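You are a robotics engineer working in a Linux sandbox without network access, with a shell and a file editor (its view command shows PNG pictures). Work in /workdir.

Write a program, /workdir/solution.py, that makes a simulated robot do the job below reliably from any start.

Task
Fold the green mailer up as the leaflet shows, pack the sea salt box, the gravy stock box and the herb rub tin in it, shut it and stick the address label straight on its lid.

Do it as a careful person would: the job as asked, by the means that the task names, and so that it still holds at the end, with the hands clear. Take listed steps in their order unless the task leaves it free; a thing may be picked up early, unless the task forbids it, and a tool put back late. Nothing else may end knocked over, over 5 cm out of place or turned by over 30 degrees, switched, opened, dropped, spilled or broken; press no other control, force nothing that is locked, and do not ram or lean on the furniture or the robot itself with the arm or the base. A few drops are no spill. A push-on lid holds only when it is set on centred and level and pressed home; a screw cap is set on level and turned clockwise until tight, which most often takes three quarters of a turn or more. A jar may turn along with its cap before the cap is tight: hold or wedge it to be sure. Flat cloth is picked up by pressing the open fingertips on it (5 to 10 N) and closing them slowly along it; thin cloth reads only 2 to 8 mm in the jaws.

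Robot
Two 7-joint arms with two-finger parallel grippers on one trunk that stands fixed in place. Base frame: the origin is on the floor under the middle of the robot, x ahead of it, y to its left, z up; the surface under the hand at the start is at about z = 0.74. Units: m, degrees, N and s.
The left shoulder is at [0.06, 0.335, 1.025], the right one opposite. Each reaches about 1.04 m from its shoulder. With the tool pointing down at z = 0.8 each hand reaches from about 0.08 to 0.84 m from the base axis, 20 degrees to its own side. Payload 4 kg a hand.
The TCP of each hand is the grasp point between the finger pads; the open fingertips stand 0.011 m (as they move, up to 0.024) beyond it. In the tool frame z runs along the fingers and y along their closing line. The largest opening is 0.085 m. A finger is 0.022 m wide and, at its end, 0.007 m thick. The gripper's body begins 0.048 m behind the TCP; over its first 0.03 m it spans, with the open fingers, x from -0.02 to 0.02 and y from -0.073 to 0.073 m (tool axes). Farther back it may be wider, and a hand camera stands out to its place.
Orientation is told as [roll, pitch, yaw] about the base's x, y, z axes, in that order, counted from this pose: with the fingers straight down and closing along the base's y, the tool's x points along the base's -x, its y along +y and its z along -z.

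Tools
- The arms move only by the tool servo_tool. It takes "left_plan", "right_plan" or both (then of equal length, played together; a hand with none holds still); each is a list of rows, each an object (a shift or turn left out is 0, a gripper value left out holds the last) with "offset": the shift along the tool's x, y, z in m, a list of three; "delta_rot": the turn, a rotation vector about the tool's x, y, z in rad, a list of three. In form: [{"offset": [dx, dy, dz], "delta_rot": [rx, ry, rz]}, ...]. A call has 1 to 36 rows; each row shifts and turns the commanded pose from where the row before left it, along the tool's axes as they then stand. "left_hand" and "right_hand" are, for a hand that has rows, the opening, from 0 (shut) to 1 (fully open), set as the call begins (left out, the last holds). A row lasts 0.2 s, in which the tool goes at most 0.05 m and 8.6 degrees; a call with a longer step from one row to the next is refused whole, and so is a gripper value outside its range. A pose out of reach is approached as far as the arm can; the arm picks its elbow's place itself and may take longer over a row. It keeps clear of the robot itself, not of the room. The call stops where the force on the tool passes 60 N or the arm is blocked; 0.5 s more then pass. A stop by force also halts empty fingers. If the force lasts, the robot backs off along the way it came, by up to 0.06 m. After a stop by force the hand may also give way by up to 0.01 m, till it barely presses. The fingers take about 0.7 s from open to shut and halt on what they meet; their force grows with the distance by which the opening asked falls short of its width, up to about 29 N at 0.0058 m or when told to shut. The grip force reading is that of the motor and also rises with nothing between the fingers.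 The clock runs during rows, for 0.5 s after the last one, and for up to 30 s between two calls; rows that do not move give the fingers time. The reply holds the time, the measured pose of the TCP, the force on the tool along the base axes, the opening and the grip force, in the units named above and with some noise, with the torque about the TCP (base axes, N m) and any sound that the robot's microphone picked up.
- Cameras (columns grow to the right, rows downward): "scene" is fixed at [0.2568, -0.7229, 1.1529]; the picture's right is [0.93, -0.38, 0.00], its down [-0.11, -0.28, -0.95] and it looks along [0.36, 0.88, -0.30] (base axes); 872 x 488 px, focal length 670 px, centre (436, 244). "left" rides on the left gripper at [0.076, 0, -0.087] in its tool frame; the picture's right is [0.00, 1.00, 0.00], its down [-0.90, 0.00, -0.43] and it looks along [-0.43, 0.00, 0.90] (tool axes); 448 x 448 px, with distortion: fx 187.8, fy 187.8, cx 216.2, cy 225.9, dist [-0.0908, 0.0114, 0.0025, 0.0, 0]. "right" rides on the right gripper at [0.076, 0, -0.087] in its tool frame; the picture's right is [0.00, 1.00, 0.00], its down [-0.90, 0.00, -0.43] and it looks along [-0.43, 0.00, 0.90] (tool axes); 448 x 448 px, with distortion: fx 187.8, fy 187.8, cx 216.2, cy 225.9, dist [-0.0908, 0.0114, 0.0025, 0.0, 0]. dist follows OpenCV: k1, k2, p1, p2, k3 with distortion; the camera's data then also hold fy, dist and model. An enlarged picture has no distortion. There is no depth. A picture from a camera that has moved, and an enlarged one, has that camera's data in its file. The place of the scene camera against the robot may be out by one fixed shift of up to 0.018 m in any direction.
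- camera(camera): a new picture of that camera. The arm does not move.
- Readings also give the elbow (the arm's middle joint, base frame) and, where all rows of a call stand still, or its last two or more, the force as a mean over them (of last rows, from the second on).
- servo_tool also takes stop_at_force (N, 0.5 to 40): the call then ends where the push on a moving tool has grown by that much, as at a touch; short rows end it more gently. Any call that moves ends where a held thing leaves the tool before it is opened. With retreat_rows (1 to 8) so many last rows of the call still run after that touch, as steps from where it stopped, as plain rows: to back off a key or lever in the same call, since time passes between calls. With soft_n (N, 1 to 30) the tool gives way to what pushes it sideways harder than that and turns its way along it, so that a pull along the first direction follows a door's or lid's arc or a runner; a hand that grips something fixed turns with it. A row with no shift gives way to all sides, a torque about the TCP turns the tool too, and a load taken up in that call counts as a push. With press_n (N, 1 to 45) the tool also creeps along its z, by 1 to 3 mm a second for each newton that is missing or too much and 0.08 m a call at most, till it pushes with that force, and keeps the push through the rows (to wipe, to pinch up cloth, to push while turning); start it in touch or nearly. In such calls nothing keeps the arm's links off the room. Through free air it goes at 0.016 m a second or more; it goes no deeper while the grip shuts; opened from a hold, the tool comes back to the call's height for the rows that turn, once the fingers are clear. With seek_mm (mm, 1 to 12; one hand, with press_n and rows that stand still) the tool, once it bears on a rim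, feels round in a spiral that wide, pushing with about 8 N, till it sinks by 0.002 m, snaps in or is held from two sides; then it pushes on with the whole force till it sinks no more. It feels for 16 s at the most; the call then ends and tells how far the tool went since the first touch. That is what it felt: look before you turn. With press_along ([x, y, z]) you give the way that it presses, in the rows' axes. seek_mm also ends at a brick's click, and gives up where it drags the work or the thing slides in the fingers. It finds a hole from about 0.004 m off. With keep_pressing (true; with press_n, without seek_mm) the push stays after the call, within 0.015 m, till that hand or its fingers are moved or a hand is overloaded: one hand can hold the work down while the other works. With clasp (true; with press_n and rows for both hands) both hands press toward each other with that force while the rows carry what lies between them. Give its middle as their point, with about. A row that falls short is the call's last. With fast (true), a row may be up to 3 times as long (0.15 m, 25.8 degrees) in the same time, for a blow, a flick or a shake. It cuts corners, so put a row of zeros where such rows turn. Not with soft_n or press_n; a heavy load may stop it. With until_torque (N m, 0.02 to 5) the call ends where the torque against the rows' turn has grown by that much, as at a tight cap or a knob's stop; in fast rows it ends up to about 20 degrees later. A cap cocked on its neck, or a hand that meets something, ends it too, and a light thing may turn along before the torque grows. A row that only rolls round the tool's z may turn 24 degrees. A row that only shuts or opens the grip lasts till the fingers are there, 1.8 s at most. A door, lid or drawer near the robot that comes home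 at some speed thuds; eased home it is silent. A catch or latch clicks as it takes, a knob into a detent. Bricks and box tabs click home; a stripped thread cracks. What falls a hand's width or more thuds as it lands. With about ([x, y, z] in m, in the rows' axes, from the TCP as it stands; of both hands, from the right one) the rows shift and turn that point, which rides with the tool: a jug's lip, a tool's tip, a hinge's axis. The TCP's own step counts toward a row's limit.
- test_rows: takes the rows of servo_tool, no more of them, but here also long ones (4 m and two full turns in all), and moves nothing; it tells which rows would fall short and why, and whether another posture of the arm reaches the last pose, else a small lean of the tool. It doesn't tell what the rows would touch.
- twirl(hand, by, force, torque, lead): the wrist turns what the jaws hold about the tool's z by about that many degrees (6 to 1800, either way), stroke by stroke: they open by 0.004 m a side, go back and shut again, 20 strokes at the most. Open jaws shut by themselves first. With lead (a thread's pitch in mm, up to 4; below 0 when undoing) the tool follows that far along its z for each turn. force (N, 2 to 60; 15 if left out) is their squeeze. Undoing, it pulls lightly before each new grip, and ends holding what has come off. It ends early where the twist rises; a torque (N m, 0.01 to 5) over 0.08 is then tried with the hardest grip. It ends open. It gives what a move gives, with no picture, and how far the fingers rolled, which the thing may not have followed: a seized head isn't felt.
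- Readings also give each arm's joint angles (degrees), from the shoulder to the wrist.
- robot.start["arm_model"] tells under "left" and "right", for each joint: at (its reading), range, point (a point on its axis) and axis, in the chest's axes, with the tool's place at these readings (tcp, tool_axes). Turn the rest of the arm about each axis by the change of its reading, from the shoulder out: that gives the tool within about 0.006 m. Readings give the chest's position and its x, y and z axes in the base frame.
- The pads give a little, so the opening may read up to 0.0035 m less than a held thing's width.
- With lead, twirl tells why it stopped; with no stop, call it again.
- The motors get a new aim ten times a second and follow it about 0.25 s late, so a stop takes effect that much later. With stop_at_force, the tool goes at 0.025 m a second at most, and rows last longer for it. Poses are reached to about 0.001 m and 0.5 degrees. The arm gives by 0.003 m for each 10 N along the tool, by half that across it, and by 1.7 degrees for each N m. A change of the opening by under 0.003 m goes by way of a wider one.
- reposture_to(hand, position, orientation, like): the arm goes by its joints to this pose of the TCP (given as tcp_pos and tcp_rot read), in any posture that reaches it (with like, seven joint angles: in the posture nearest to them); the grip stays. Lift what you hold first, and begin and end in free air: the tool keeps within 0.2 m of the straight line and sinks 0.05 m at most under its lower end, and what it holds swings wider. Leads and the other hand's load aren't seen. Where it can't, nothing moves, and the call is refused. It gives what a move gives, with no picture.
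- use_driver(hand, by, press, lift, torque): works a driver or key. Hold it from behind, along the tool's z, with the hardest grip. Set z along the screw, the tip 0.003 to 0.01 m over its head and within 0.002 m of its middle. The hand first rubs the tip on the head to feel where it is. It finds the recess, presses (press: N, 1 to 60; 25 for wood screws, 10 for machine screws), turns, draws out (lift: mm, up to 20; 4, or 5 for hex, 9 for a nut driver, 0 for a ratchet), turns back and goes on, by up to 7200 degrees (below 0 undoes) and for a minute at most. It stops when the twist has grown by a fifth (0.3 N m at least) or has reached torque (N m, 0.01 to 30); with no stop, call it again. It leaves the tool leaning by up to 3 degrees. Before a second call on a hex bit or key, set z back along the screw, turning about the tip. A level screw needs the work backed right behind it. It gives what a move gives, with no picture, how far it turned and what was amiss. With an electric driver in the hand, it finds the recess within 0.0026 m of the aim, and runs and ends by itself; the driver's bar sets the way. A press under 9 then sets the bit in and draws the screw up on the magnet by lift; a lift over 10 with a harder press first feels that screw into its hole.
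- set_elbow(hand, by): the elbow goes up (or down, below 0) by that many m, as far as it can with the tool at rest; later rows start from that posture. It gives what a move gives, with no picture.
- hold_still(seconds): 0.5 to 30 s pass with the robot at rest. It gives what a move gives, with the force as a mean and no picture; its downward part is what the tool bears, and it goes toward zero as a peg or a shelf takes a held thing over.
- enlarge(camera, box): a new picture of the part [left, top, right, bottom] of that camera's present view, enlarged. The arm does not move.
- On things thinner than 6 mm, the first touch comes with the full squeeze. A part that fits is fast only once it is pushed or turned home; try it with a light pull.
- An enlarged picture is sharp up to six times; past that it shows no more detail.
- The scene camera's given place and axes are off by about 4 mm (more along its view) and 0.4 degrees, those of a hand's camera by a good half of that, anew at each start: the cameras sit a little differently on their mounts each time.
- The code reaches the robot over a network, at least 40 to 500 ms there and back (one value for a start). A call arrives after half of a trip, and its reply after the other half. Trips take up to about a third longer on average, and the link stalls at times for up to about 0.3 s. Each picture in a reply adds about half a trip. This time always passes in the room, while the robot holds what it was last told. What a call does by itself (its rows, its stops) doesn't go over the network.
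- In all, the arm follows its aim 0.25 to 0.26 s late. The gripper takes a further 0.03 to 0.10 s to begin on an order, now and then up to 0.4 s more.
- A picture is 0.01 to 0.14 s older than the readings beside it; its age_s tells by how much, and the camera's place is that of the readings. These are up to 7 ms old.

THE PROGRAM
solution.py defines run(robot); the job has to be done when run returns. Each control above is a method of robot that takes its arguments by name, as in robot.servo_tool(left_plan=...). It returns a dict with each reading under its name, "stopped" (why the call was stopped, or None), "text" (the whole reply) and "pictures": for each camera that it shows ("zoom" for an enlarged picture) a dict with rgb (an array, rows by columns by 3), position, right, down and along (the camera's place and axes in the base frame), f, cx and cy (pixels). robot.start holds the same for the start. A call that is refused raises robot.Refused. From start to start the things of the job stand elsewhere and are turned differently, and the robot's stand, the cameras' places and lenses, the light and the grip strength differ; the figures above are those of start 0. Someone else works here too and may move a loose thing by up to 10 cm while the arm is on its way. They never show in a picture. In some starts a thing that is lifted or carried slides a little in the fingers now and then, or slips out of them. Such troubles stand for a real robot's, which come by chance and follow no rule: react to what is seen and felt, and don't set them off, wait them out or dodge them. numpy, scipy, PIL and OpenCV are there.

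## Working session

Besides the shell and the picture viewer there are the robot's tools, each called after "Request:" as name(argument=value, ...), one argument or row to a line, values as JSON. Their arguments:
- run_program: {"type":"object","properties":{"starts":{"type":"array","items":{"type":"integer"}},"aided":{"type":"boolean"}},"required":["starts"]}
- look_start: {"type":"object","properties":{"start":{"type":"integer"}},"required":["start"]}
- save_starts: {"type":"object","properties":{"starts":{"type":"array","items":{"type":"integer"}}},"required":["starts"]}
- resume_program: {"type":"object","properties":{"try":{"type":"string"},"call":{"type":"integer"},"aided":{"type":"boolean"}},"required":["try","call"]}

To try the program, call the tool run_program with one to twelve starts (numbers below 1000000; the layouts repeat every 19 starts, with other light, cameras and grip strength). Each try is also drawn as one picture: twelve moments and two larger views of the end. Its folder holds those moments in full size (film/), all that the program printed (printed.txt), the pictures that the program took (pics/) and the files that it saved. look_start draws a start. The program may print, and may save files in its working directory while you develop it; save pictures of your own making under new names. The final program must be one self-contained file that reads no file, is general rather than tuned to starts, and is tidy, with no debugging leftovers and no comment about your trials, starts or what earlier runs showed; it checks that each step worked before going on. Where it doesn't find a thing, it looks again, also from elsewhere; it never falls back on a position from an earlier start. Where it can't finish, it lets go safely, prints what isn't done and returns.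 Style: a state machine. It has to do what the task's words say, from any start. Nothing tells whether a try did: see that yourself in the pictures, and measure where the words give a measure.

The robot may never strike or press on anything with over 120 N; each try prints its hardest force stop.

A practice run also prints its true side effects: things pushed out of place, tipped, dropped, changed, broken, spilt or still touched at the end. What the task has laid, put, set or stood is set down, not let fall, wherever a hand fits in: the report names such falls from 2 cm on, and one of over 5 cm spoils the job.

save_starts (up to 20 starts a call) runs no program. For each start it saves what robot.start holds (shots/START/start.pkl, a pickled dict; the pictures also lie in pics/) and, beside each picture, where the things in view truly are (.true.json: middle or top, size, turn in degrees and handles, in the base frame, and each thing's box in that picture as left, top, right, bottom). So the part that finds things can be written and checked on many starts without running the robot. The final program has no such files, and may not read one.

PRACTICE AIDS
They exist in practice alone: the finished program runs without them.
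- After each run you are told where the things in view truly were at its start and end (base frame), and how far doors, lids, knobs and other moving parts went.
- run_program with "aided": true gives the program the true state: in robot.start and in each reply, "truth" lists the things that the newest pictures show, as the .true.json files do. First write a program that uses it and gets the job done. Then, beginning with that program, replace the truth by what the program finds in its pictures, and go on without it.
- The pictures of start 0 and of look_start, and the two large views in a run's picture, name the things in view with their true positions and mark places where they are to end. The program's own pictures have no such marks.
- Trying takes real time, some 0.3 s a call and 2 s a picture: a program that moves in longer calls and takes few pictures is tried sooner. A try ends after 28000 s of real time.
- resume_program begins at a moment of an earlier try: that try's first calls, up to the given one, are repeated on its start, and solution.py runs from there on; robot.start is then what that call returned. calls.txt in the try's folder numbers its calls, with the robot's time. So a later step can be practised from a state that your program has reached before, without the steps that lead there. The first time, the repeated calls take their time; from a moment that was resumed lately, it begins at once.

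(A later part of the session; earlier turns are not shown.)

```bash
cd /workdir; ls -R runs/002_start0 | head -70; cat runs/002_start0/calls.txt; cut -c1-600 runs/002_start0/printed.txt | head -60
```

```text
runs/002_start0:
calls.txt
film
film.png
pics
printed.txt
solution.py

runs/002_start0/film:
00_0s.png
01_0s.png
02_0s.png
03_0s.png
04_0s.png
05_0s.png
06_3s.png
07_3s.png
08_3s.png
09_3s.png
10_3s.png
11_3s.png

runs/002_start0/pics:
000_left.json
000_left.png
000_right.json
000_right.png
000_scene.json
000_scene.png
001_zoom.json
001_zoom.png
002_zoom.json
002_zoom.png
003_zoom.json
003_zoom.png
004_zoom.json
004_zoom.png
005_zoom.json
005_zoom.png
006_zoom.json
006_zoom.png
007_zoom.json
007_zoom.png
008_zoom.json
008_zoom.png
009_zoom.json
009_zoom.png
1 0.1 s enlarge
2 0.3 s enlarge
3 0.5 s enlarge
4 0.7 s enlarge
5 0.9 s enlarge
6 1.1 s enlarge
7 1.2 s enlarge
8 1.4 s enlarge
9 1.6 s enlarge
10 3.0 s servo_tool
1.88 times; it has an f, cx and cy of its own {'position': array([ 0.2568, -0.7229,  1.1529]), 'right': array([ 0.9256, -0.3784,  0.    ]), 'down': array([-0.1144, -0.2797, -0.9532]), 'along': array([ 0.3607,  0.8823, -0.3022]), 'f': 1258.3, 'cx': 53.7, 'cy': 270.3, 'age_s': 0.045, 'rgb': (488, 872, 3)}
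4.44 times; it has an f, cx and cy of its own {'position': array([ 0.2568, -0.7229,  1.1529]), 'right': array([ 0.9256, -0.3784,  0.    ]), 'down': array([-0.1144, -0.2797, -0.9532]), 'along': array([ 0.3607,  0.8823, -0.3022]), 'f': 2974.1, 'cx': -535.6, 'cy': 550.1, 'age_s': 0.022, 'rgb': (488, 872, 3)}
3.75 times; it has an f, cx and cy of its own {'position': array([ 0.2568, -0.7229,  1.1529]), 'right': array([ 0.9256, -0.3784,  0.    ]), 'down': array([-0.1144, -0.2797, -0.9532]), 'along': array([ 0.3607,  0.8823, -0.3022]), 'f': 2516.5, 'cx': -761.5, 'cy': 427.9, 'age_s': 0.053, 'rgb': (488, 872, 3)}
4.44 times; it has an f, cx and cy of its own {'position': array([ 0.2568, -0.7229,  1.1529]), 'right': array([ 0.9256, -0.3784,  0.    ]), 'down': array([-0.1144, -0.2797, -0.9532]), 'along': array([ 0.3607,  0.8823, -0.3022]), 'f': 2974.1, 'cx': -347.0, 'cy': 239.6, 'age_s': 0.033, 'rgb': (488, 872, 3)}
3.75 times; it has an f, cx and cy of its own {'position': array([ 0.2568, -0.7229,  1.1529]), 'right': array([ 0.9256, -0.3784,  0.    ]), 'down': array([-0.1144, -0.2797, -0.9532]), 'along': array([ 0.3607,  0.8823, -0.3022]), 'f': 2516.5, 'cx': -592.6, 'cy': 108.9, 'age_s': 0.024, 'rgb': (488, 872, 3)}
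3.09 times; it has an f, cx and cy of its own {'position': array([ 0.2568, -0.7229,  1.1529]), 'right': array([ 0.9256, -0.3784,  0.    ]), 'down': array([-0.1144, -0.2797, -0.9532]), 'along': array([ 0.3607,  0.8823, -0.3022]), 'f': 2070.6, 'cx': -379.4, 'cy': -265.6, 'age_s': 0.038, 'rgb': (488, 872, 3)}
2.56 times; it has an f, cx and cy of its own {'position': array([ 0.2568, -0.7229,  1.1529]), 'right': array([ 0.9256, -0.3784,  0.    ]), 'down': array([-0.1144, -0.2797, -0.9532]), 'along': array([ 0.3607,  0.8823, -0.3022]), 'f': 1719.3, 'cx': 528.3, 'cy': -34.3, 'age_s': 0.028, 'rgb': (488, 872, 3)}
3.96 times; it has an f, cx and cy of its own {'position': array([ 0.2568, -0.7229,  1.1529]), 'right': array([ 0.9256, -0.3784,  0.    ]), 'down': array([-0.1144, -0.2797, -0.9532]), 'along': array([ 0.3607,  0.8823, -0.3022]), 'f': 2657.2, 'cx': 578.7, 'cy': -324.8, 'age_s': 0.052, 'rgb': (488, 872, 3)}
1.74 times; it has an f, cx and cy of its own {'position': array([ 0.3008, -0.005 ,  1.1658]), 'right': array([ 2.4e-03,  1.0e+00, -9.0e-04]), 'down': array([ 0.9025, -0.0017,  0.4307]), 'along': array([ 0.4307, -0.0019, -0.9025]), 'f': 327.0, 'cx': 124.3, 'cy': 186.5, 'age_s': 0.047, 'rgb': (448, 448, 3)}
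clock: 3.0
left_tcp_pos: [0.4572, 0.4937, 1.0443]
left_tcp_rot: [0.0, 0.1, 0.0]
left_wrist_force: [0.2, -0.4, -0.6]
left_ft_torque: [0.0, -0.01, 0.01]
left_opening: 0.0
left_finger_force: 23.5
left_joint angles: [-0.9, 18.1, 30.0, 87.0, -9.1, 77.4, -148.3]
left_elbow: [0.1933, 0.34, 1.424]
right_tcp_pos: [0.3761, -0.0052, 1.0784]
right_tcp_rot: [0.0, 0.0, 0.0]
right_wrist_force: [0.5, 0.0, -0.2]
right_ft_torque: [0.03, 0.0, 0.03]
right_opening: 0.0854
right_finger_force: 0.0
right_joint angles: [46.1, 19.5, 0.7, 76.6, -0.2, 83.9, 134.6]
right_elbow: [0.1613, -0.2333, 1.4221]
left joints allow a turn about the tool's z of: [360.0, -30.0]
chest position: [-0.0001, 0.0002, 1.0248]
chest axes: [[1.0, 0.0, 0.0], [0.0, 1.0, 0.0], [0.0, 0.0, 1.0]] dict_keys(['stopped', 'text', 'clock', 'left_tcp_pos', 'left_tcp_rot', 'left_wrist_force', 'left_ft_torque', 'left_opening', 'left_finger_force', 'left_joint angles', 'left_elbow', 'right_tcp_pos', 'right_tcp_rot', 'right_wrist_force', 'right_ft_torque', 'right_opening', 'right_finger_force', 'right_joint angles', 'right_elbow', "left joints allow a turn about the tool's z of", 'chest position', 'chest axes', 'truth', 'pictures']) dict_keys([])
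['Refused', 'start']
[{'name': 'green mailer', 'centre': [0.474, 0.119, 0.741], 'size': [0.196, 0.118, 0.003], 'yaw': -81.0, 'tilt': 0, 'foot_top_z': [0.74, 0.743]}, {'name': 'sea salt box', 'centre': [0.483, 0.575, 0.749], 'size': [0.07, 0.046, 0.018], 'yaw': -89.0, 'tilt': 0, 'foot_top_z': [0.74, 0.758]}, {'name': 'green mailer inside', 'top': [0.478, 0.119, 0.743], 'size': [0.152, 0.091], 'yaw': -81.0}, {'name': 'gravy stock box', 'centre': [0.614, 0.458, 0.748], 'size': [0.075, 0.04, 0.017], 'yaw': 16.0, 'tilt': 0, 'foot_top_z': [0.74, 0.757]}, {'name': 'herb rub tin', 'centre': [0.524, 0.415, 0.749], 'size': 
```

```bash
cd /workdir; cat > mont.py <<'E'
import sys
from PIL import Image, ImageDraw
def mont(files,out,cols=2,scale=1.0,label=True):
    ims=[Image.open(f).convert('RGB') for f in files]
    ims=[i.resize((int(i.width*scale),int(i.height*scale)),Image.LANCZOS) for i in ims]
    w=max(i.width for i in ims);h=max(i.height for i in ims)
    rows=(len(ims)+cols-1)//cols
    W=Image.new('RGB',(w*cols,h*rows))
    for k,i in enumerate(ims):
        if label: ImageDraw.Draw(i).text((4,4),files[k].split('/')[-1],fill=(255,255,0))
        W.paste(i,((k%cols)*w,(k//cols)*h))
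    W.save(out)
if __name__=='__main__':
    mont(sys.argv[4:],sys.argv[1],int(sys.argv[2]),float(sys.argv[3]))
E
python3 mont.py m0.png 2 1 runs/002_start0/pics/00[1-8]_zoom.png
```

```text
(no output)
```

View /workdir/m0.png

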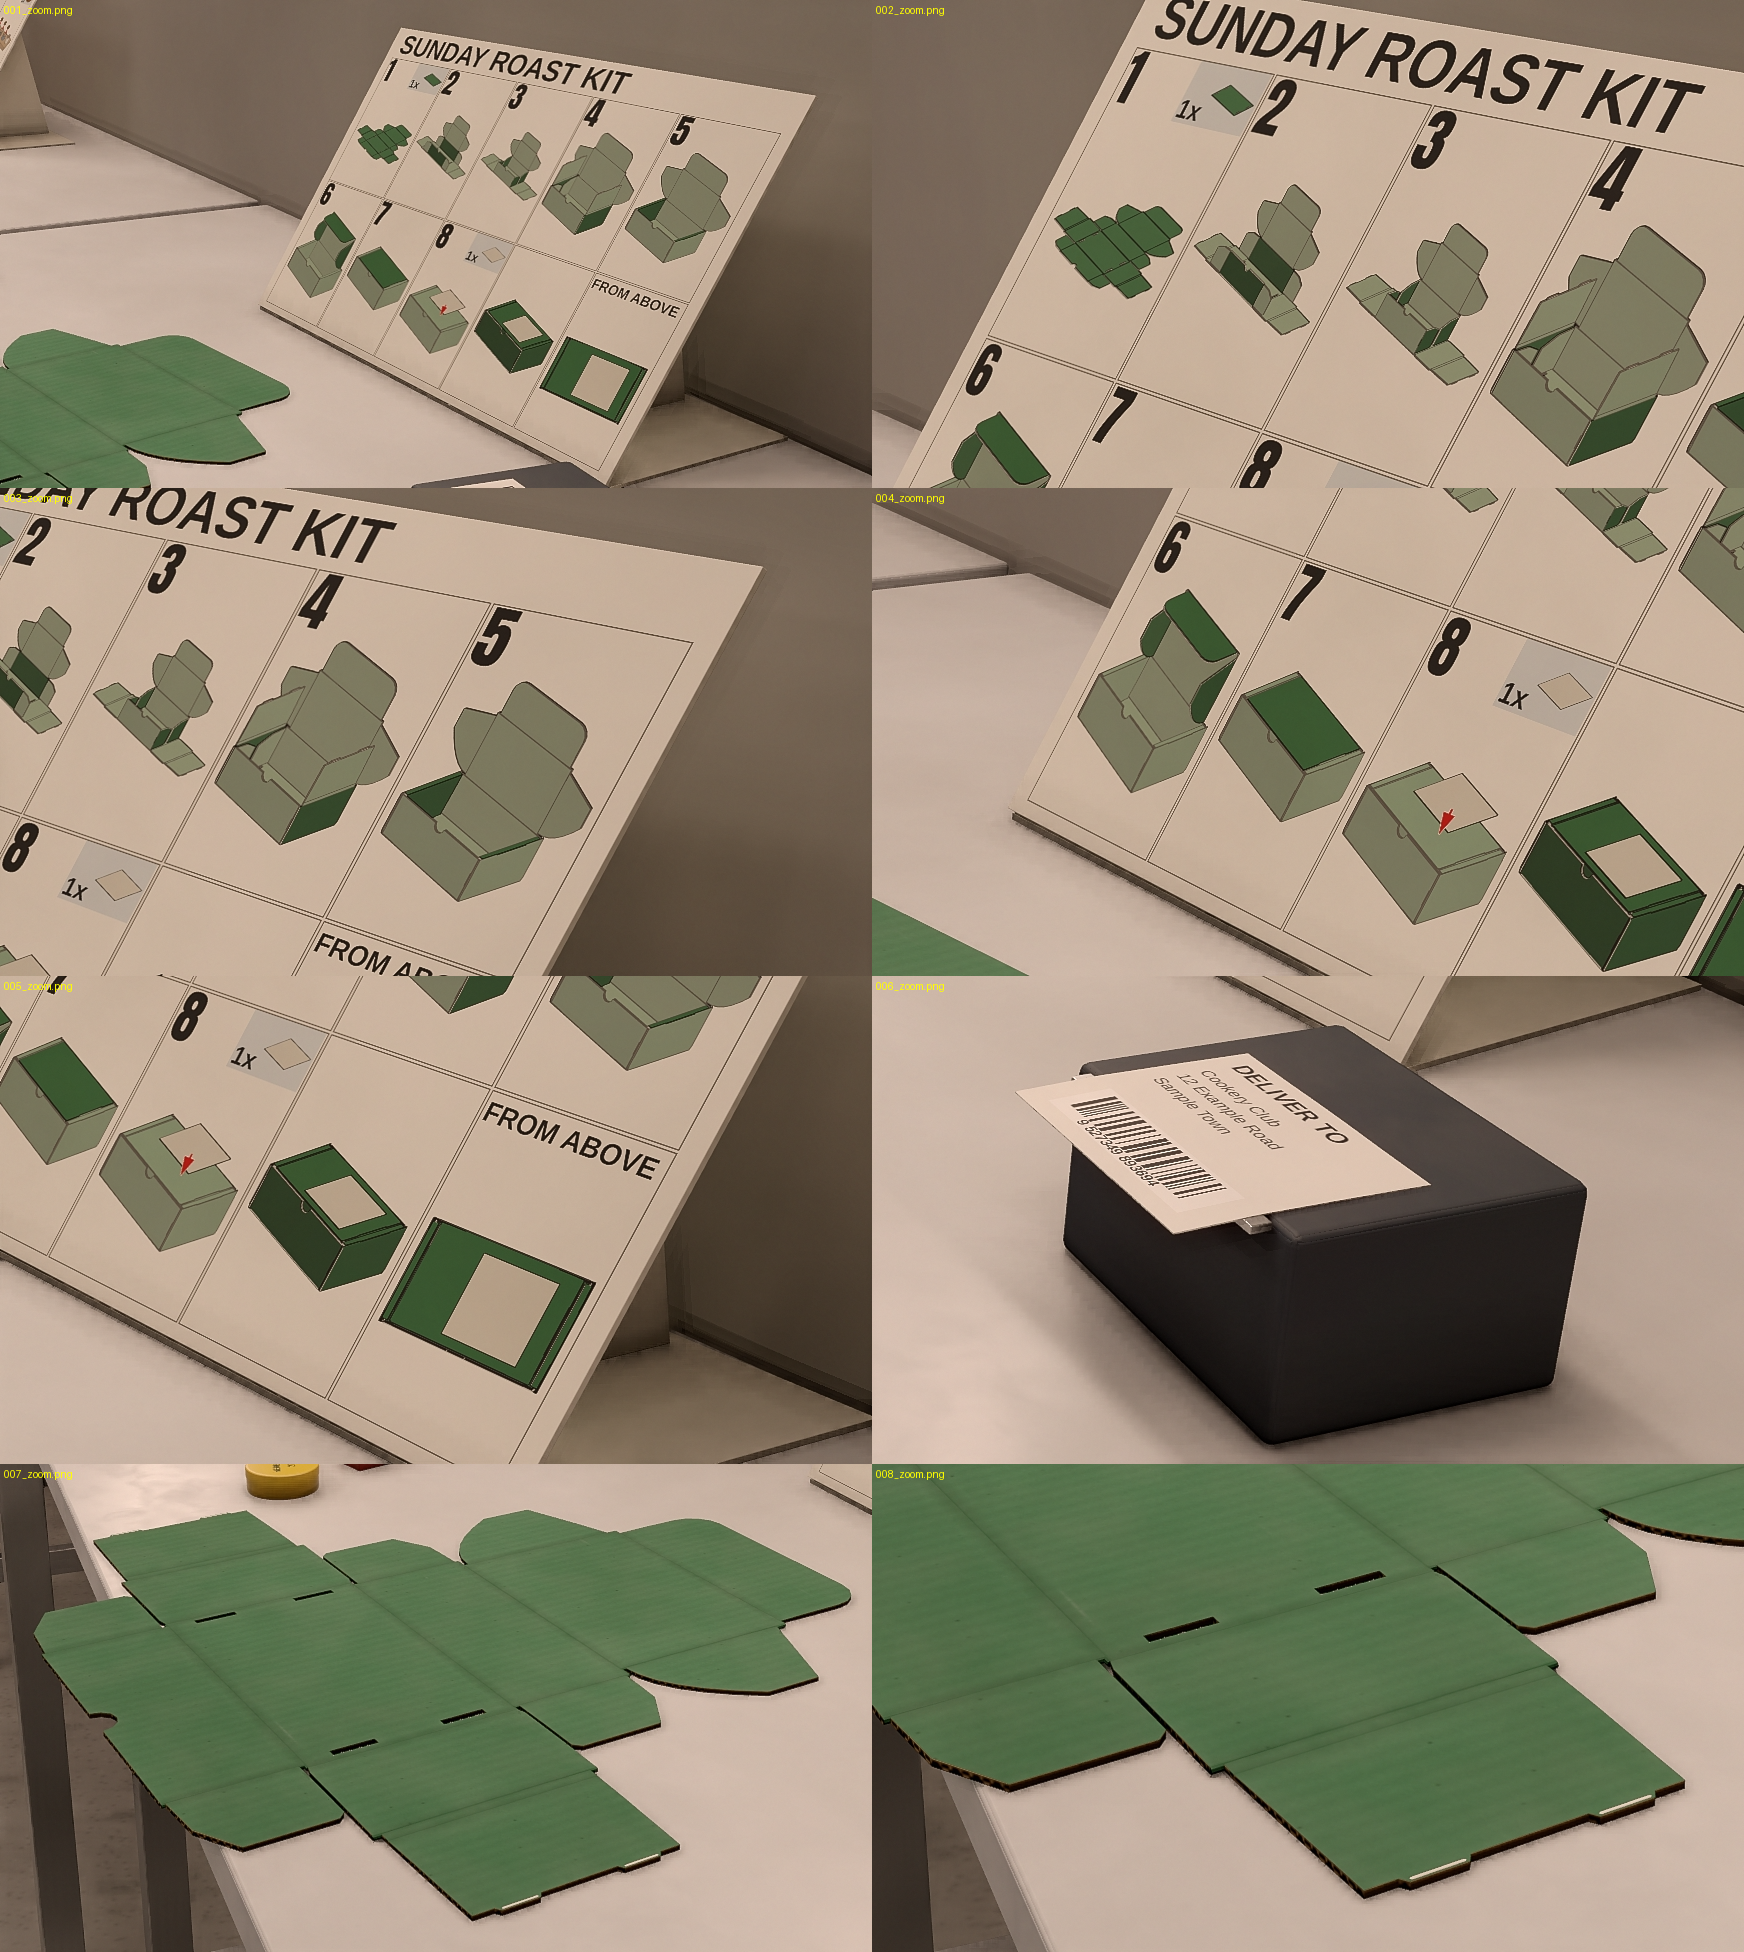

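```bash
cd /workdir; cat > geo0.py <<'E'
import json,pickle,numpy as np,collections
D=collections.defaultdict(list)
for i in range(19):
    T={}
    for c in ['scene','right','left']:
        for t in json.load(open(f'shots/{i}/pics/000_{c}.true.json'))['things']: T[t['name']]=t
    m=T['green mailer']; a=np.radians(m['yaw'])
    R=np.array([[np.cos(a),-np.sin(a),0],[np.sin(a),np.cos(a),0],[0,0,1]])
    c=np.array(m['centre']); c[2]=0.74
    for n,t in T.items():
        if 'pivot' in t:
            D[n].append(np.r_[R.T@(t['pivot']-c),R.T@(t['centre']-c),R.T@np.array(t['axis']),R.T@(t['handles'][0]-c) if 'handles' in t else np.zeros(3),t['shut_open'],t['now']])
    if 'label feeder' in T:
        f=T['label feeder'];l=T['address label'];a=np.radians(f['yaw']);R=np.array([[np.cos(a),-np.sin(a),0],[np.sin(a),np.cos(a),0],[0,0,1]])
        print(R.T@(np.array(l['centre'])-f['centre']))
np.set_printoptions(precision=4,suppress=True,linewidth=200)
for n,v in sorted(D.items()):
    v=np.array(v);m=v.mean(0);print(n[13:].ljust(18),len(v),'piv',m[:3],'c',m[3:6],'ax',m[6:9].round(1),'h',m[9:12],m[12:],'sd',v.std(0)[:6].max().round(4))
E
python3 geo0.py
```

```text
[ 0.000634   -0.03661418  0.038     ]
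[-2.34732949e-05 -3.71079432e-02  3.80000000e-02]
[ 0.00016542 -0.03712105  0.038     ]
[-4.86624988e-05 -3.69999680e-02  3.80000000e-02]
[ 6.02905443e-06 -3.76430600e-02  3.80000000e-02]
back wall          11 piv [0.0003 0.059  0.001 ] c [0.0002 0.0956 0.001 ] ax [ 1. -0.  0.] h [0. 0. 0.] [90.  0.  0.] sd 0.0006
front wall         13 piv [ 0.0003 -0.0592  0.001 ] c [ 0.0003 -0.0953  0.001 ] ax [-1. -0.  0.] h [0. 0. 0.] [90.  0.  0.] sd 0.0009
left back ear      7 piv [-0.0949  0.0962  0.001 ] c [-0.1213  0.0941  0.001 ] ax [0. 1. 0.] h [-0.1417  0.0901  0.001 ] [90.  0.  0.] sd 0.0005
left front ear     8 piv [-0.0948 -0.0963  0.001 ] c [-0.1213 -0.0944  0.001 ] ax [0. 1. 0.] h [-0.1418 -0.0905  0.001 ] [90.  0.  0.] sd 0.001
left inner wall    14 piv [-0.178  -0.0001  0.001 ] c [-0.2141 -0.0001  0.001 ] ax [0. 1. 0.] h [-0.2423 -0.0001  0.001 ] [90.  0.  0.] sd 0.0014
left lid wing      6 piv [-0.0871  0.1877  0.001 ] c [-0.1143  0.1895  0.001 ] ax [0. 1. 0.] h [-0.1431  0.2001  0.001 ] [90.  0.  0.] sd 0.0009
left outer wall    12 piv [-0.0983 -0.0002  0.001 ] c [-0.1349 -0.0002  0.001 ] ax [-0.  1.  0.] h [0. 0. 0.] [90.  0.  0.] sd 0.0009
left wall top      13 piv [-0.1712 -0.      0.001 ] c [-0.1747  0.      0.001 ] ax [0. 1. 0.] h [0. 0. 0.] [90.  0.  0.] sd 0.0012
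lid                6 piv [-0.0002  0.132   0.001 ] c [-0.0001  0.1896  0.001 ] ax [1. 0. 0.] h [0. 0. 0.] [90.  0.  0.] sd 0.0006
right back ear     17 piv [0.0949 0.0963 0.001 ] c [0.1214 0.0942 0.001 ] ax [ 0. -1.  0.] h [0.1419 0.0902 0.001 ] [90.  0.  0.] sd 0.0008
right front ear    16 piv [ 0.095  -0.0962  0.001 ] c [ 0.1215 -0.094   0.001 ] ax [-0. -1.  0.] h [ 0.142  -0.0902  0.001 ] [90.  0.  0.] sd 0.0009
right inner wall   17 piv [0.1782 0.0001 0.001 ] c [0.2141 0.0001 0.001 ] ax [-0. -1.  0.] h [ 0.2424 -0.      0.001 ] [90.  0.  0.] sd 0.0015
right lid wing     8 piv [0.0866 0.188  0.001 ] c [0.114  0.1894 0.001 ] ax [ 0. -1.  0.] h [0.1428 0.2006 0.001 ] [90.  0.  0.] sd 0.0011
right outer wall   16 piv [0.0983 0.0001 0.001 ] c [0.1352 0.     0.001 ] ax [-0. -1.  0.] h [0. 0. 0.] [90.  0.  0.] sd 0.0009
right wall top     17 piv [ 0.1714 -0.0001  0.001 ] c [ 0.1749 -0.0001  0.001 ] ax [-0. -1.  0.] h [0. 0. 0.] [90.  0.  0.] sd 0.0012
tuck flap          4 piv [-0.0005  0.2469  0.001 ] c [-0.0006  0.2797  0.001 ] ax [1. 0. 0.] h [-0.001   0.3045  0.001 ] [90.  0.  0.] sd 0.0006
```

Request:
look_start(
  start=7,
)

```text
clock: 0.0
left_tcp_pos: [0.5218, 0.4021, 1.0017]
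left_tcp_rot: [0.0, 0.0, 0.0]
left_wrist_force: [-0.7, -0.5, -0.1]
left_ft_torque: [-0.02, -0.01, 0.01]
left_opening: 0.0851
left_finger_force: 0.0
left_joint angles: [29.7, 34.0, 65.3, 86.2, -31.1, 79.7, -142.6]
left_elbow: [0.2728, 0.2194, 1.3696]
right_tcp_pos: [0.4482, -0.1028, 1.038]
right_tcp_rot: [0.0, 0.0, 0.0]
right_wrist_force: [-0.5, 0.2, 0.5]
right_ft_torque: [0.0, 0.02, -0.04]
right_opening: 0.0852
right_finger_force: 0.0
right_joint angles: [9.5, 23.0, -31.0, 82.5, 11.9, 77.7, 139.0]
right_elbow: [0.2189, -0.3111, 1.4116]
chest position: [0.0, -0.0001, 1.0248]
chest axes: [[1.0, -0.0002, 0.0], [0.0002, 1.0, 0.0], [0.0, 0.0, 1.0]]
pictures: runs/003_start7/pics/000_scene.png, runs/003_start7/pics/000_right.png, runs/003_start7/pics/000_left.png
```

```bash
cd /workdir; cat > ortho.py <<'E'
import json,numpy as np,cv2
def load(p):
    d=json.load(open(p[:-4]+'.json')); d={k:(np.array(v) if isinstance(v,list) else v) for k,v in d.items()}
    d['rgb']=cv2.imread(p)[:,:,::-1]; return d
def proj(c,P):
    d=P-c['position']; z=d@c['along']; x=d@c['right']/z; y=d@c['down']/z
    if 'dist' in c:
        k1,k2,p1,p2,k3=c['dist']; r=x*x+y*y; g=1+k1*r+k2*r*r+k3*r**3
        x,y=x*g+2*p1*x*y+p2*(r+2*x*x), y*g+p1*(r+2*y*y)+2*p2*x*y
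    return np.stack([c['f']*x+c['cx'],c.get('fy',c['f'])*y+c['cy']],-1)
def ortho(c,ctr,yaw,z,xr,yr,res):
    a=np.radians(yaw); xs=np.arange(xr[0],xr[1],res); ys=np.arange(yr[1],yr[0],-res)
    X,Y=np.meshgrid(xs,ys)
    P=np.stack([ctr[0]+X*np.cos(a)-Y*np.sin(a),ctr[1]+X*np.sin(a)+Y*np.cos(a),X*0+z],-1)
    uv=proj(c,P).astype(np.float32)
    return cv2.remap(np.ascontiguousarray(c['rgb']),uv[...,0],uv[...,1],cv2.INTER_CUBIC)
E
python3 -c "
from ortho import *
c=load('runs/002_start0/pics/007_zoom.png')
o=ortho(c,[.474,.119],-81,.743,(-.28,.28),(-.16,.34),.0004)
cv2.imwrite('m1.png',o[:,:,::-1])
"; python3 mont.py m0.png 2 1 runs/003_start7/pics/000_*.png
```

```text
(no output)
```

View /workdir/m1.png

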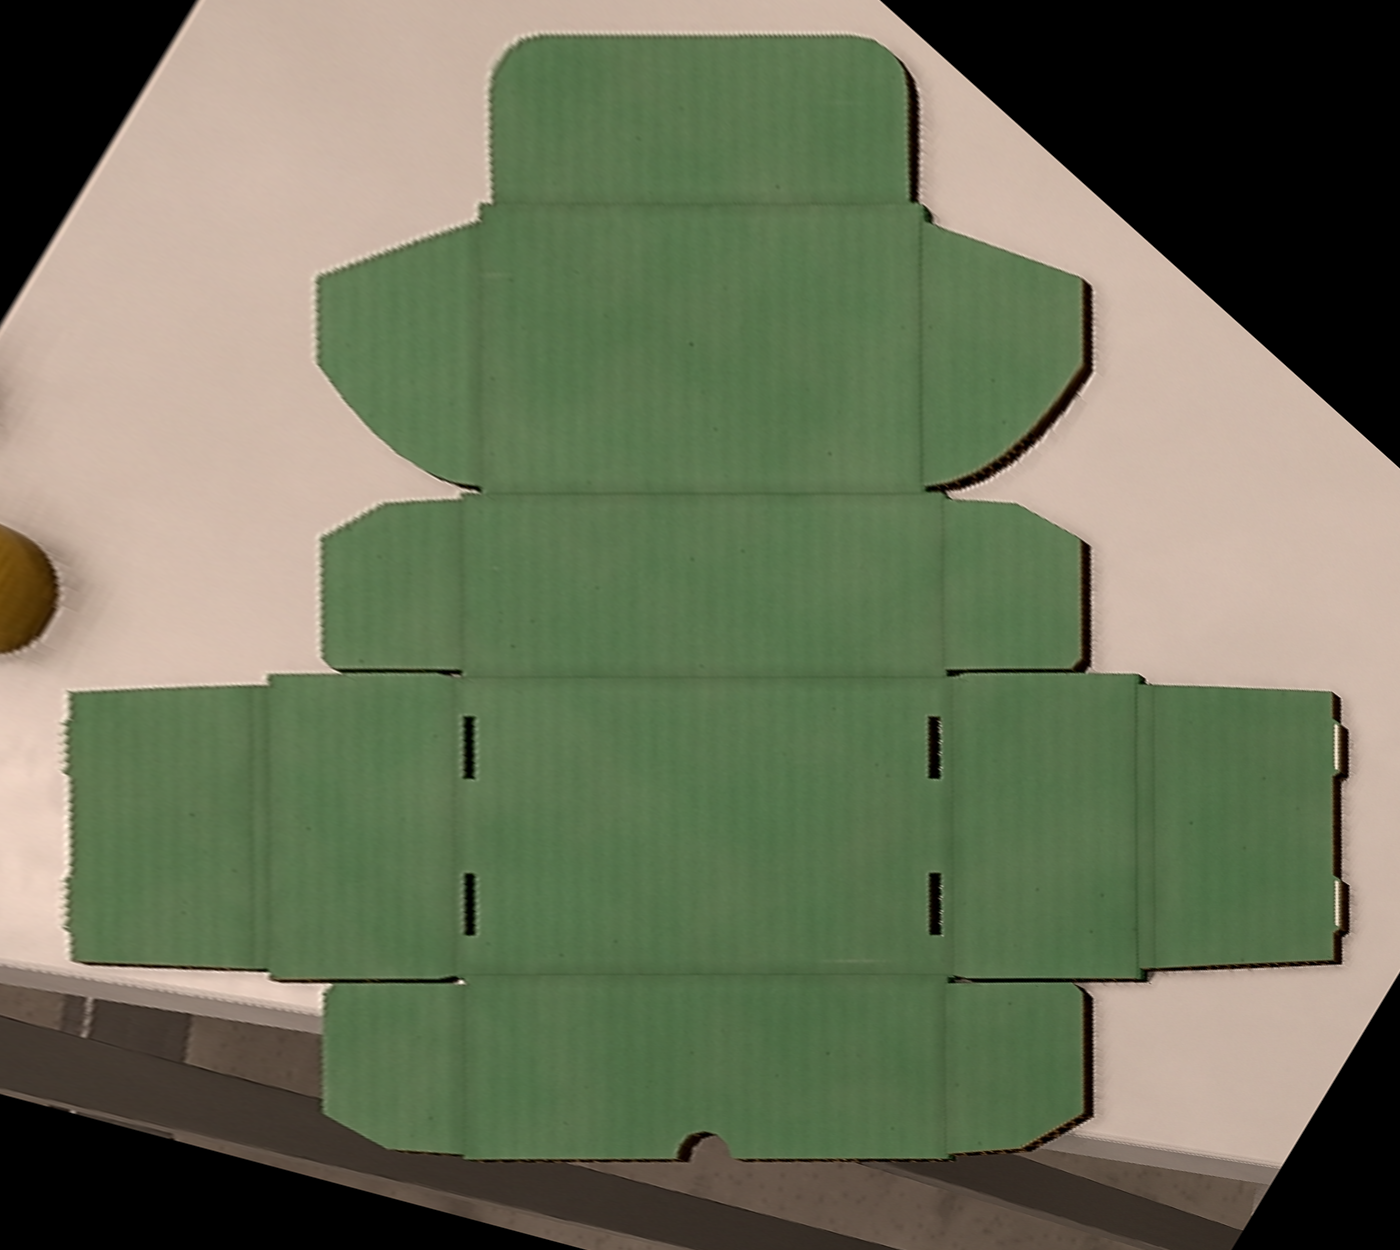

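View /workdir/m0.png

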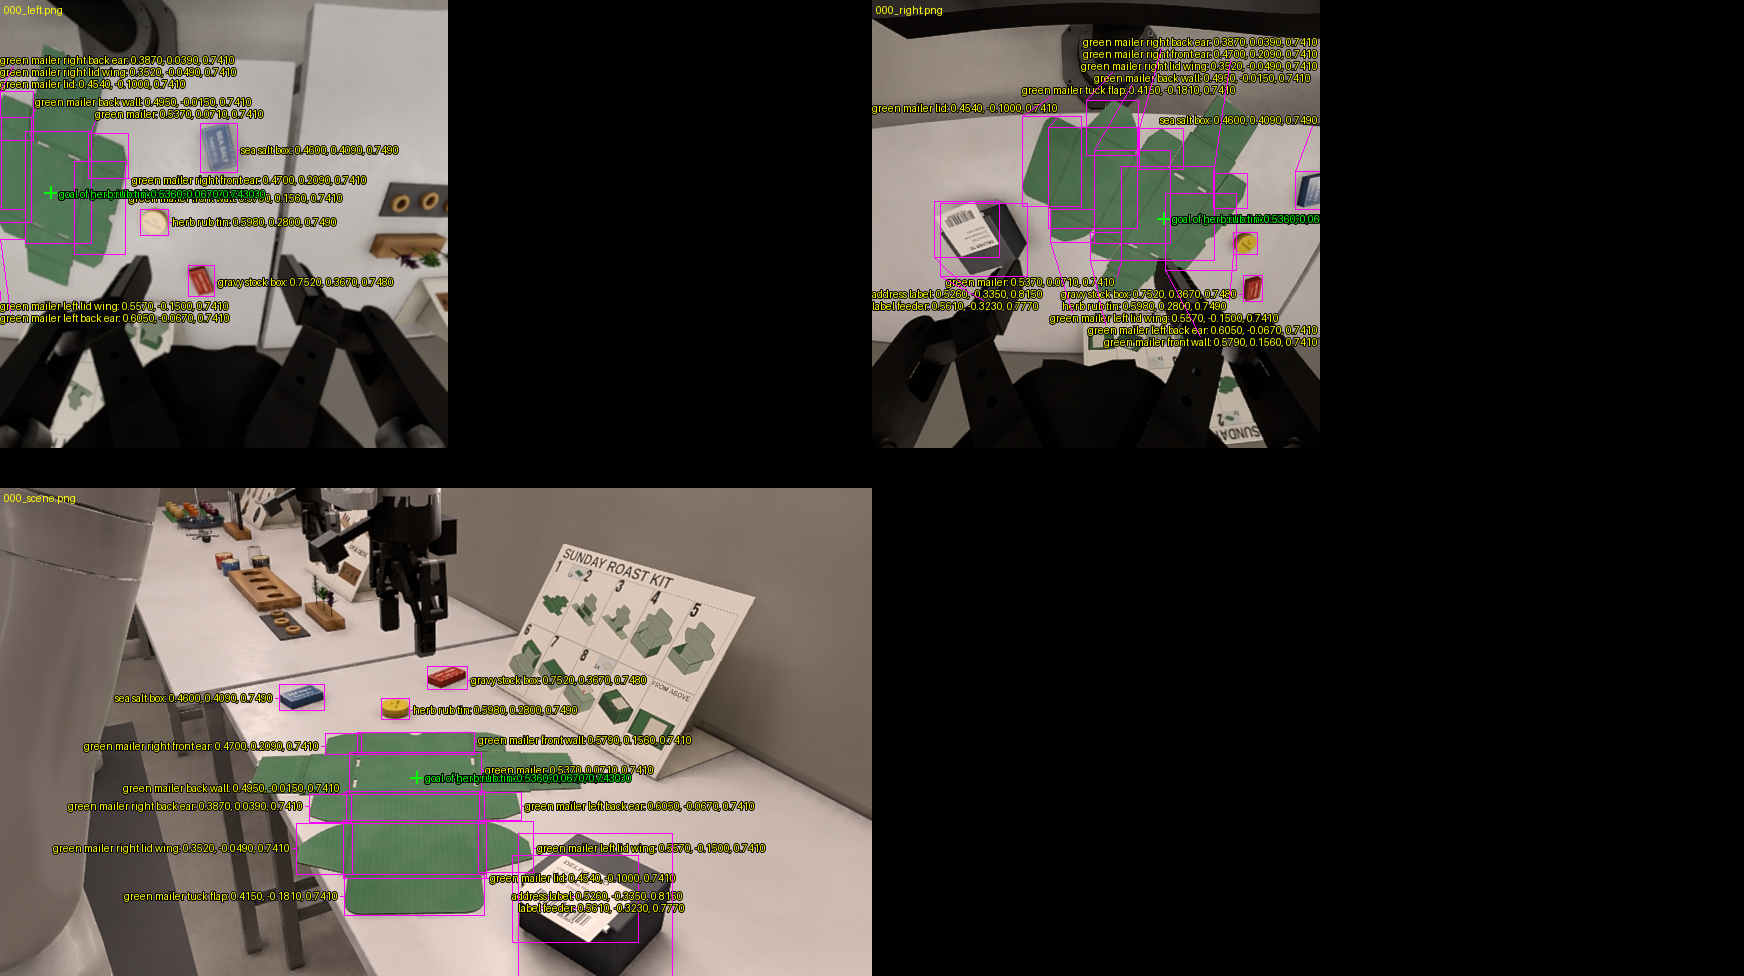

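```bash
cd /workdir
cat > lib.py <<'E'
import numpy as np
from scipy.spatial.transform import Rotation as Rot
np.set_printoptions(precision=4,suppress=True,linewidth=200)
R0=np.diag([-1.,1,-1])
def rz(a): return Rot.from_euler('z',a,degrees=True).as_matrix()
def rx(a): return Rot.from_euler('x',a,degrees=True).as_matrix()
def ry(a): return Rot.from_euler('y',a,degrees=True).as_matrix()
def V(*a): return np.array(a,float)
class Bot:
    def __init__(s,robot):
        s.robot=robot; s.r=robot.start; s.T={}; s.note(robot.start)
        s.cmd={h:s.pose(h) for h in('left','right')}
    def note(s,r):
        if 'left_tcp_pos' in r: s.r=r
        for t in r.get('truth',[]) or []: s.T[t['name'].replace('green mailer ','')]=t
        return r
    def pose(s,h):
        return V(*s.r[h+'_tcp_pos']),Rot.from_euler('xyz',s.r[h+'_tcp_rot'],degrees=True).as_matrix()@R0
    def F(s,h): return V(*s.r[h+'_wrist_force'])
    def rows(s,a,poses):
        out=[];p,R=a
        for q,Q in poses:
            out.append({'offset':(R.T@(q-p)).tolist(),'delta_rot':Rot.from_matrix(R.T@Q).as_rotvec().tolist()}); p,R=q,Q
        return out
    def path(s,plans,grip=None,step=.04,turn=8,**kw):
        n=len(next(iter(plans.values())));cur={h:s.cmd[h] for h in plans};dense={h:[] for h in plans}
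        for i in range(n):
            k=1
            for h in plans:
                p,R=cur[h];q,Q=plans[h][i]
                k=max(k,int(np.ceil(np.linalg.norm(q-p)/step)),int(np.ceil(np.degrees(Rot.from_matrix(R.T@Q).magnitude())/turn)))
            for h in plans:
                p,R=cur[h];q,Q=plans[h][i];w=Rot.from_matrix(R.T@Q).as_rotvec()
                dense[h]+=[(p+(q-p)*j/k,R@Rot.from_rotvec(w*j/k).as_matrix()) for j in range(1,k+1)]
                cur[h]=(q,Q)
        N=len(next(iter(dense.values())))
        for i in range(0,N,36):
            a={h+'_plan':s.rows(s.cmd[h],dense[h][i:i+36]) for h in plans}
            for h,g in (grip or {}).items(): a[h+'_hand']=g
            r=s.note(s.robot.servo_tool(**a,**kw))
            for h in plans: s.cmd[h]=dense[h][i:i+36][-1]
            if r['stopped'] or 'press_n' in kw:
                for h in plans: s.cmd[h]=s.pose(h)
                if r['stopped']: print('   stopped:',r['stopped']); break
        return r
    def go(s,h,p,R=None,grip=None,**kw):
        return s.path({h:[(V(*p),s.cmd[h][1] if R is None else R)]},grip=None if grip is None else {h:grip},**kw)
    def show(s,h,tag=''):
        p,R=s.pose(h);print(tag,h,'t',s.r['clock'],'p',p,'err',(p-s.cmd[h][0])*1e3,'rerr',np.degrees(Rot.from_matrix(R@s.cmd[h][1].T).as_rotvec()).round(1),'F',s.F(h),'open',s.r[h+'_opening'])
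    def angles(s,tag=''):
        m=s.T['green mailer']
        print(tag,m['centre'],m['yaw'],m['tilt'],{''.join(w[0] for w in n.split())+('' if 'wall' not in n and 'wing' not in n else n.split()[-1][1]):t['now'] for n,t in sorted(s.T.items()) if 'now' in t})
    def frame(s):
        m=s.T['green mailer'];s.B=rz(m['yaw']);s.c=V(m['centre'][0],m['centre'][1],.74)
    def W(s,*p): return s.c+s.B@V(*p)
    def snap(s,cam='scene',P=None,size=.2):
        c=s.robot.start['pictures'].get('scene') if s.robot.start.get('pictures') else None
        if c is None:
            if not hasattr(s,'sc'): s.sc=s.note(s.robot.camera(camera='scene'))['pictures']['scene']
            c=s.sc
        P=s.W(0,0,.04) if P is None else P
        d=P-c['position'];z=d@c['along'];u=c['f']*(d@c['right'])/z+c['cx'];v=c['f']*(d@c['down'])/z+c['cy'];w=size*c['f']/z;h=w*488/872
        return s.note(s.robot.enlarge(camera='scene',box=[int(max(0,u-w)),int(max(0,v-h)),int(min(872,u+w)),int(min(488,v+h))]))
E
cat > solution.py <<'E'
import sys,os
print(os.getcwd(),os.listdir('.'))
sys.path.insert(0,'/workdir')
from lib import *
def run(robot):
    b=Bot(robot); b.frame()
    Rb=b.B@rz(90)@R0   # fingers down, closing along u
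    TIP=.024
    b.path({'left':[(b.W(-.04,0,.1),Rb)],'right':[(b.W(.265,0,.1),Rb)]},grip={'left':0,'right':0})
    b.show('left');b.show('right')
    r=b.go('left',b.W(-.04,0,.04));r=b.go('left',b.W(-.04,0,.01),stop_at_force=3);b.show('left','touch');print(r['text'])
    r=b.go('left',b.cmd['left'][0],press_n=12,keep_pressing=True);b.show('left','press')
    r=b.go('right',b.W(.265,0,.035));r=b.go('right',b.W(.265,0,.01),stop_at_force=2,step=.002);b.show('right','touch')
    z=b.pose('right')[0][2]-.74+.0005
    b.go('right',b.W(.265,0,z));b.show('right','up')
    r=b.go('right',b.W(.245,0,z),stop_at_force=2,step=.002);b.show('right','edge');b.show('left')
    b.snap(P=b.W(.2,0,.03),size=.12);b.angles()
    u=(b.B.T@(b.pose('right')[0]-b.c))[0]
    for dz,du in((.003,0),(.006,0),(.010,.0005),(.02,.002),(.03,.005)):
        b.go('right',b.W(u-du,0,z+dz),step=.003);b.show('right',dz);b.angles()
    b.snap(P=b.W(.2,0,.03),size=.12);b.angles()
E
```

```text
(no output)
```

Request:
run_program(
  starts=[4],
  aided=true,
)

```text
start 4: the program ran to its end; ended at 18 s after 15 calls; force stops 0; side effects: kit box is still touched; picture: runs/004_start4/film.png
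truly, at the start (base frame, m): green mailer middle [0.52, 0.013, 0.741], turned -88.0 degrees; sea salt box middle [0.458, 0.334, 0.749], turned -66.0 degrees; green mailer inside top [0.524, 0.013, 0.743], turned -88.0 degrees; gravy stock box middle [0.584, 0.317, 0.748], turned -162.0 degrees; herb rub tin middle [0.677, 0.42, 0.749], turned -176.0 degrees; address label middle [0.627, -0.317, 0.815], turned -104.0 degrees; green mailer right wall top middle [0.527, -0.162, 0.741], turned to 0.0 degrees (shut 90.0, open 0.0); green mailer right outer wall middle [0.526, -0.122, 0.741], turned to -0.0 degrees (shut 90.0, open 0.0); green mailer right inner wall middle [0.529, -0.201, 0.741], turned to 0.0 degrees (shut 90.0, open 0.0); green mailer right front ear middle [0.431, -0.112, 0.741], turned to -0.0 degrees (shut 90.0, open 0.0); green mailer right back ear middle [0.619, -0.104, 0.741], turned to 0.0 degrees (shut 90.0, open 0.0); label feeder middle [0.663, -0.326, 0.777], turned -104.0 degrees; green mailer front wall middle [0.425, 0.009, 0.741], turned to -0.0 degrees (shut 90.0, open 0.0); green mailer back wall middle [0.616, 0.017, 0.741], turned to -0.0 degrees (shut 90.0, open 0.0); green mailer right lid wing middle [0.714, -0.093, 0.741], turned to 0.0 degrees (shut 90.0, open 0.0); green mailer left inner wall middle [0.511, 0.227, 0.741], turned to 0.0 degrees (shut 90.0, open 0.0)
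truly, at the end (base frame, m): green mailer middle [0.52, 0.013, 0.741], turned -88.0 degrees; sea salt box middle [0.458, 0.334, 0.749], turned -66.0 degrees; green mailer inside top [0.524, 0.013, 0.743], turned -88.0 degrees; gravy stock box middle [0.584, 0.317, 0.748], turned -162.0 degrees; herb rub tin middle [0.677, 0.42, 0.749], turned -176.0 degrees; address label middle [0.627, -0.317, 0.815], turned -104.0 degrees; green mailer right inner wall middle [0.529, -0.201, 0.742], turned to -0.0 degrees (shut 90.0, open 0.0); green mailer right wall top middle [0.527, -0.162, 0.742], turned to -0.0 degrees (shut 90.0, open 0.0); green mailer left outer wall middle [0.514, 0.148, 0.741], turned to 0.0 degrees (shut 90.0, open 0.0); green mailer front wall middle [0.425, 0.009, 0.741], turned to 0.0 degrees (shut 90.0, open 0.0); green mailer back wall middle [0.616, 0.017, 0.741], turned to 0.0 degrees (shut 90.0, open 0.0); green mailer left front ear middle [0.421, 0.13, 0.742], turned to 0.0 degrees (shut 90.0, open 0.0); green mailer right outer wall middle [0.526, -0.122, 0.741], turned to 0.0 degrees (shut 90.0, open 0.0); green mailer left back ear middle [0.609, 0.138, 0.741], turned to 0.0 degrees (shut 90.0, open 0.0); green mailer left wall top middle [0.513, 0.188, 0.742], turned to -0.0 degrees (shut 90.0, open 0.0); label feeder middle [0.663, -0.326, 0.777], turned -104.0 degrees
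truly, parts that move: green mailer right wall top turns from 90 (shut) to 0 (open) degrees: 0 at the start, 0 to 0 on the way, -0 at the end; green mailer right outer wall turns from 90 (shut) to 0 (open) degrees: -0 at the start, -0 to -0 on the way, 0 at the end; green mailer right inner wall turns from 90 (shut) to 0 (open) degrees: 0 at the start, 0 to 0 on the way, -0 at the end; green mailer right front ear turns from 90 (shut) to 0 (open) degrees: -0 at the start, -0 to -0 on the way, -0 at the end; green mailer right back ear turns from 90 (shut) to 0 (open) degrees: 0 at the start, 0 to 0 on the way, 0 at the end; green mailer front wall turns from 90 (shut) to 0 (open) degrees: -0 at the start, -0 to -0 on the way, 0 at the end; green mailer back wall turns from 90 (shut) to 0 (open) degrees: -0 at the start, -0 to -0 on the way, 0 at the end; green mailer right lid wing turns from 90 (shut) to 0 (open) degrees: 0 at the start, 0 to 0 on the way, 0 at the end
[-0.7484  0.8386 -0.3   ] rerr [-0.1 -0.1  0. ] F [-0.2  0.6  0.2] open 0.0002
   stopped: stopped in row 7 (right hand): the force on the tool changed by as much as was asked; the commanded pose now lies on the row's line, as far along as the tool got
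edge right t 12.3 p [ 0.5285 -0.2413  0.7659] err [0. 0. 0.] rerr [0. 0. 0.] F [-0.9 -0.9  1.9] open 0.0002
 left t 12.3 p [0.5173 0.0528 0.7667] err [ 0.1  0.  -0.1] rerr [-0.1 -0.1 -0. ] F [-3.2  1.1 10.6] open 0.0
 [0.52, 0.013, 0.741] -88.0 0 {'bwa': 0.0, 'fwa': 0.0, 'lbe': 0.0, 'lfe': 0.0, 'liwa': 0.0, 'lowa': 0.0, 'lwto': -0.0, 'rbe': 0.0, 'rfe': -0.0, 'riwa': -0.0, 'rlwi': 0.0, 'rowa': 0.0, 'rwto': -0.0}
0.003 right t 13.2 p [ 0.5289 -0.2421  0.766 ] err [ 0.0201 -0.8133 -1.4   ] rerr [-0.   0.1 -0.1] F [ 0.1  0.  -0.4] open 0.0002
 [0.52, 0.013, 0.741] -88.0 0 {'bwa': 0.0, 'fwa': 0.0, 'lbe': 0.0, 'lfe': 0.0, 'liwa': 0.0, 'lowa': 0.0, 'lwto': -0.0, 'rbe': 0.0, 'rfe': -0.0, 'riwa': -0.0, 'rlwi': 0.0, 'rowa': 0.0, 'rwto': -0.0}
0.006 right t 14.2 p [ 0.5289 -0.2416  0.7691] err [ 0.0201 -0.3133 -1.3   ] rerr [-0.   0.1 -0.1] F [ 0.1  0.  -0.7] open 0.0002
 [0.52, 0.013, 0.741] -88.0 0 {'bwa': 0.0, 'fwa': 0.0, 'lbe': 0.0, 'lfe': 0.0, 'liwa': 0.0, 'lowa': 0.0, 'lwto': -0.0, 'rbe': 0.0, 'rfe': -0.0, 'riwa': -0.0, 'rlwi': 0.0, 'rowa': 0.0, 'rwto': -0.0}
0.01 right t 15.2 p [ 0.5285 -0.2412  0.773 ] err [-0.3624 -0.413  -1.4   ] rerr [-0.  -0.  -0.1] F [ 0.5 -0.5  0.7] open 0.0002
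 [0.52, 0.013, 0.741] -88.0 0 {'bwa': 0.0, 'fwa': 0.0, 'lbe': 0.0, 'lfe': 0.0, 'liwa': 0.0, 'lowa': 0.0, 'lwto': -0.0, 'rbe': 0.0, 'rfe': -0.0, 'riwa': -0.0, 'rlwi': 0.0, 'rowa': 0.0, 'rwto': -0.0}
0.02 right t 16.7 p [ 0.5301 -0.2397  0.7844] err [ 1.2899 -0.412   0.    ] rerr [-0.  -0.  -0.1] F [0.2 0.4 0.3] open 0.0002
 [0.52, 0.013, 0.741] -88.0 0 {'bwa': 0.0, 'fwa': 0.0, 'lbe': 0.0, 'lfe': 0.0, 'liwa': 0.0, 'lowa': 0.0, 'lwto': -0.0, 'rbe': 0.0, 'rfe': -0.0, 'riwa': -0.0, 'rlwi': 0.0, 'rowa': 0.0, 'rwto': -0.0}
0.03 right t 18.1 p [ 0.5293 -0.2373  0.7945] err [ 0.5946 -1.0102  0.1   ] rerr [-0.  -0.  -0.1] F [-0.5 -0.7  0.6] open 0.0002
 [0.52, 0.013, 0.741] -88.0 0 {'bwa': 0.0, 'fwa': 0.0, 'lbe': 0.0, 'lfe': 0.0, 'liwa': 0.0, 'lowa': 0.0, 'lwto': -0.0, 'rbe': 0.0, 'rfe': -0.0, 'riwa': -0.0, 'rlwi': 0.0, 'rowa': 0.0, 'rwto': -0.0}
 [0.52, 0.013, 0.741] -88.0 0 {'bwa': 0.0, 'fwa': 0.0, 'lbe': 0.0, 'lfe': 0.0, 'liwa': 0.0, 'lowa': 0.0, 'lwto': -0.0, 'rbe': 0.0, 'rfe': -0.0, 'riwa': -0.0, 'rlwi': 0.0, 'rowa': 0.0, 'rwto': -0.0}
```

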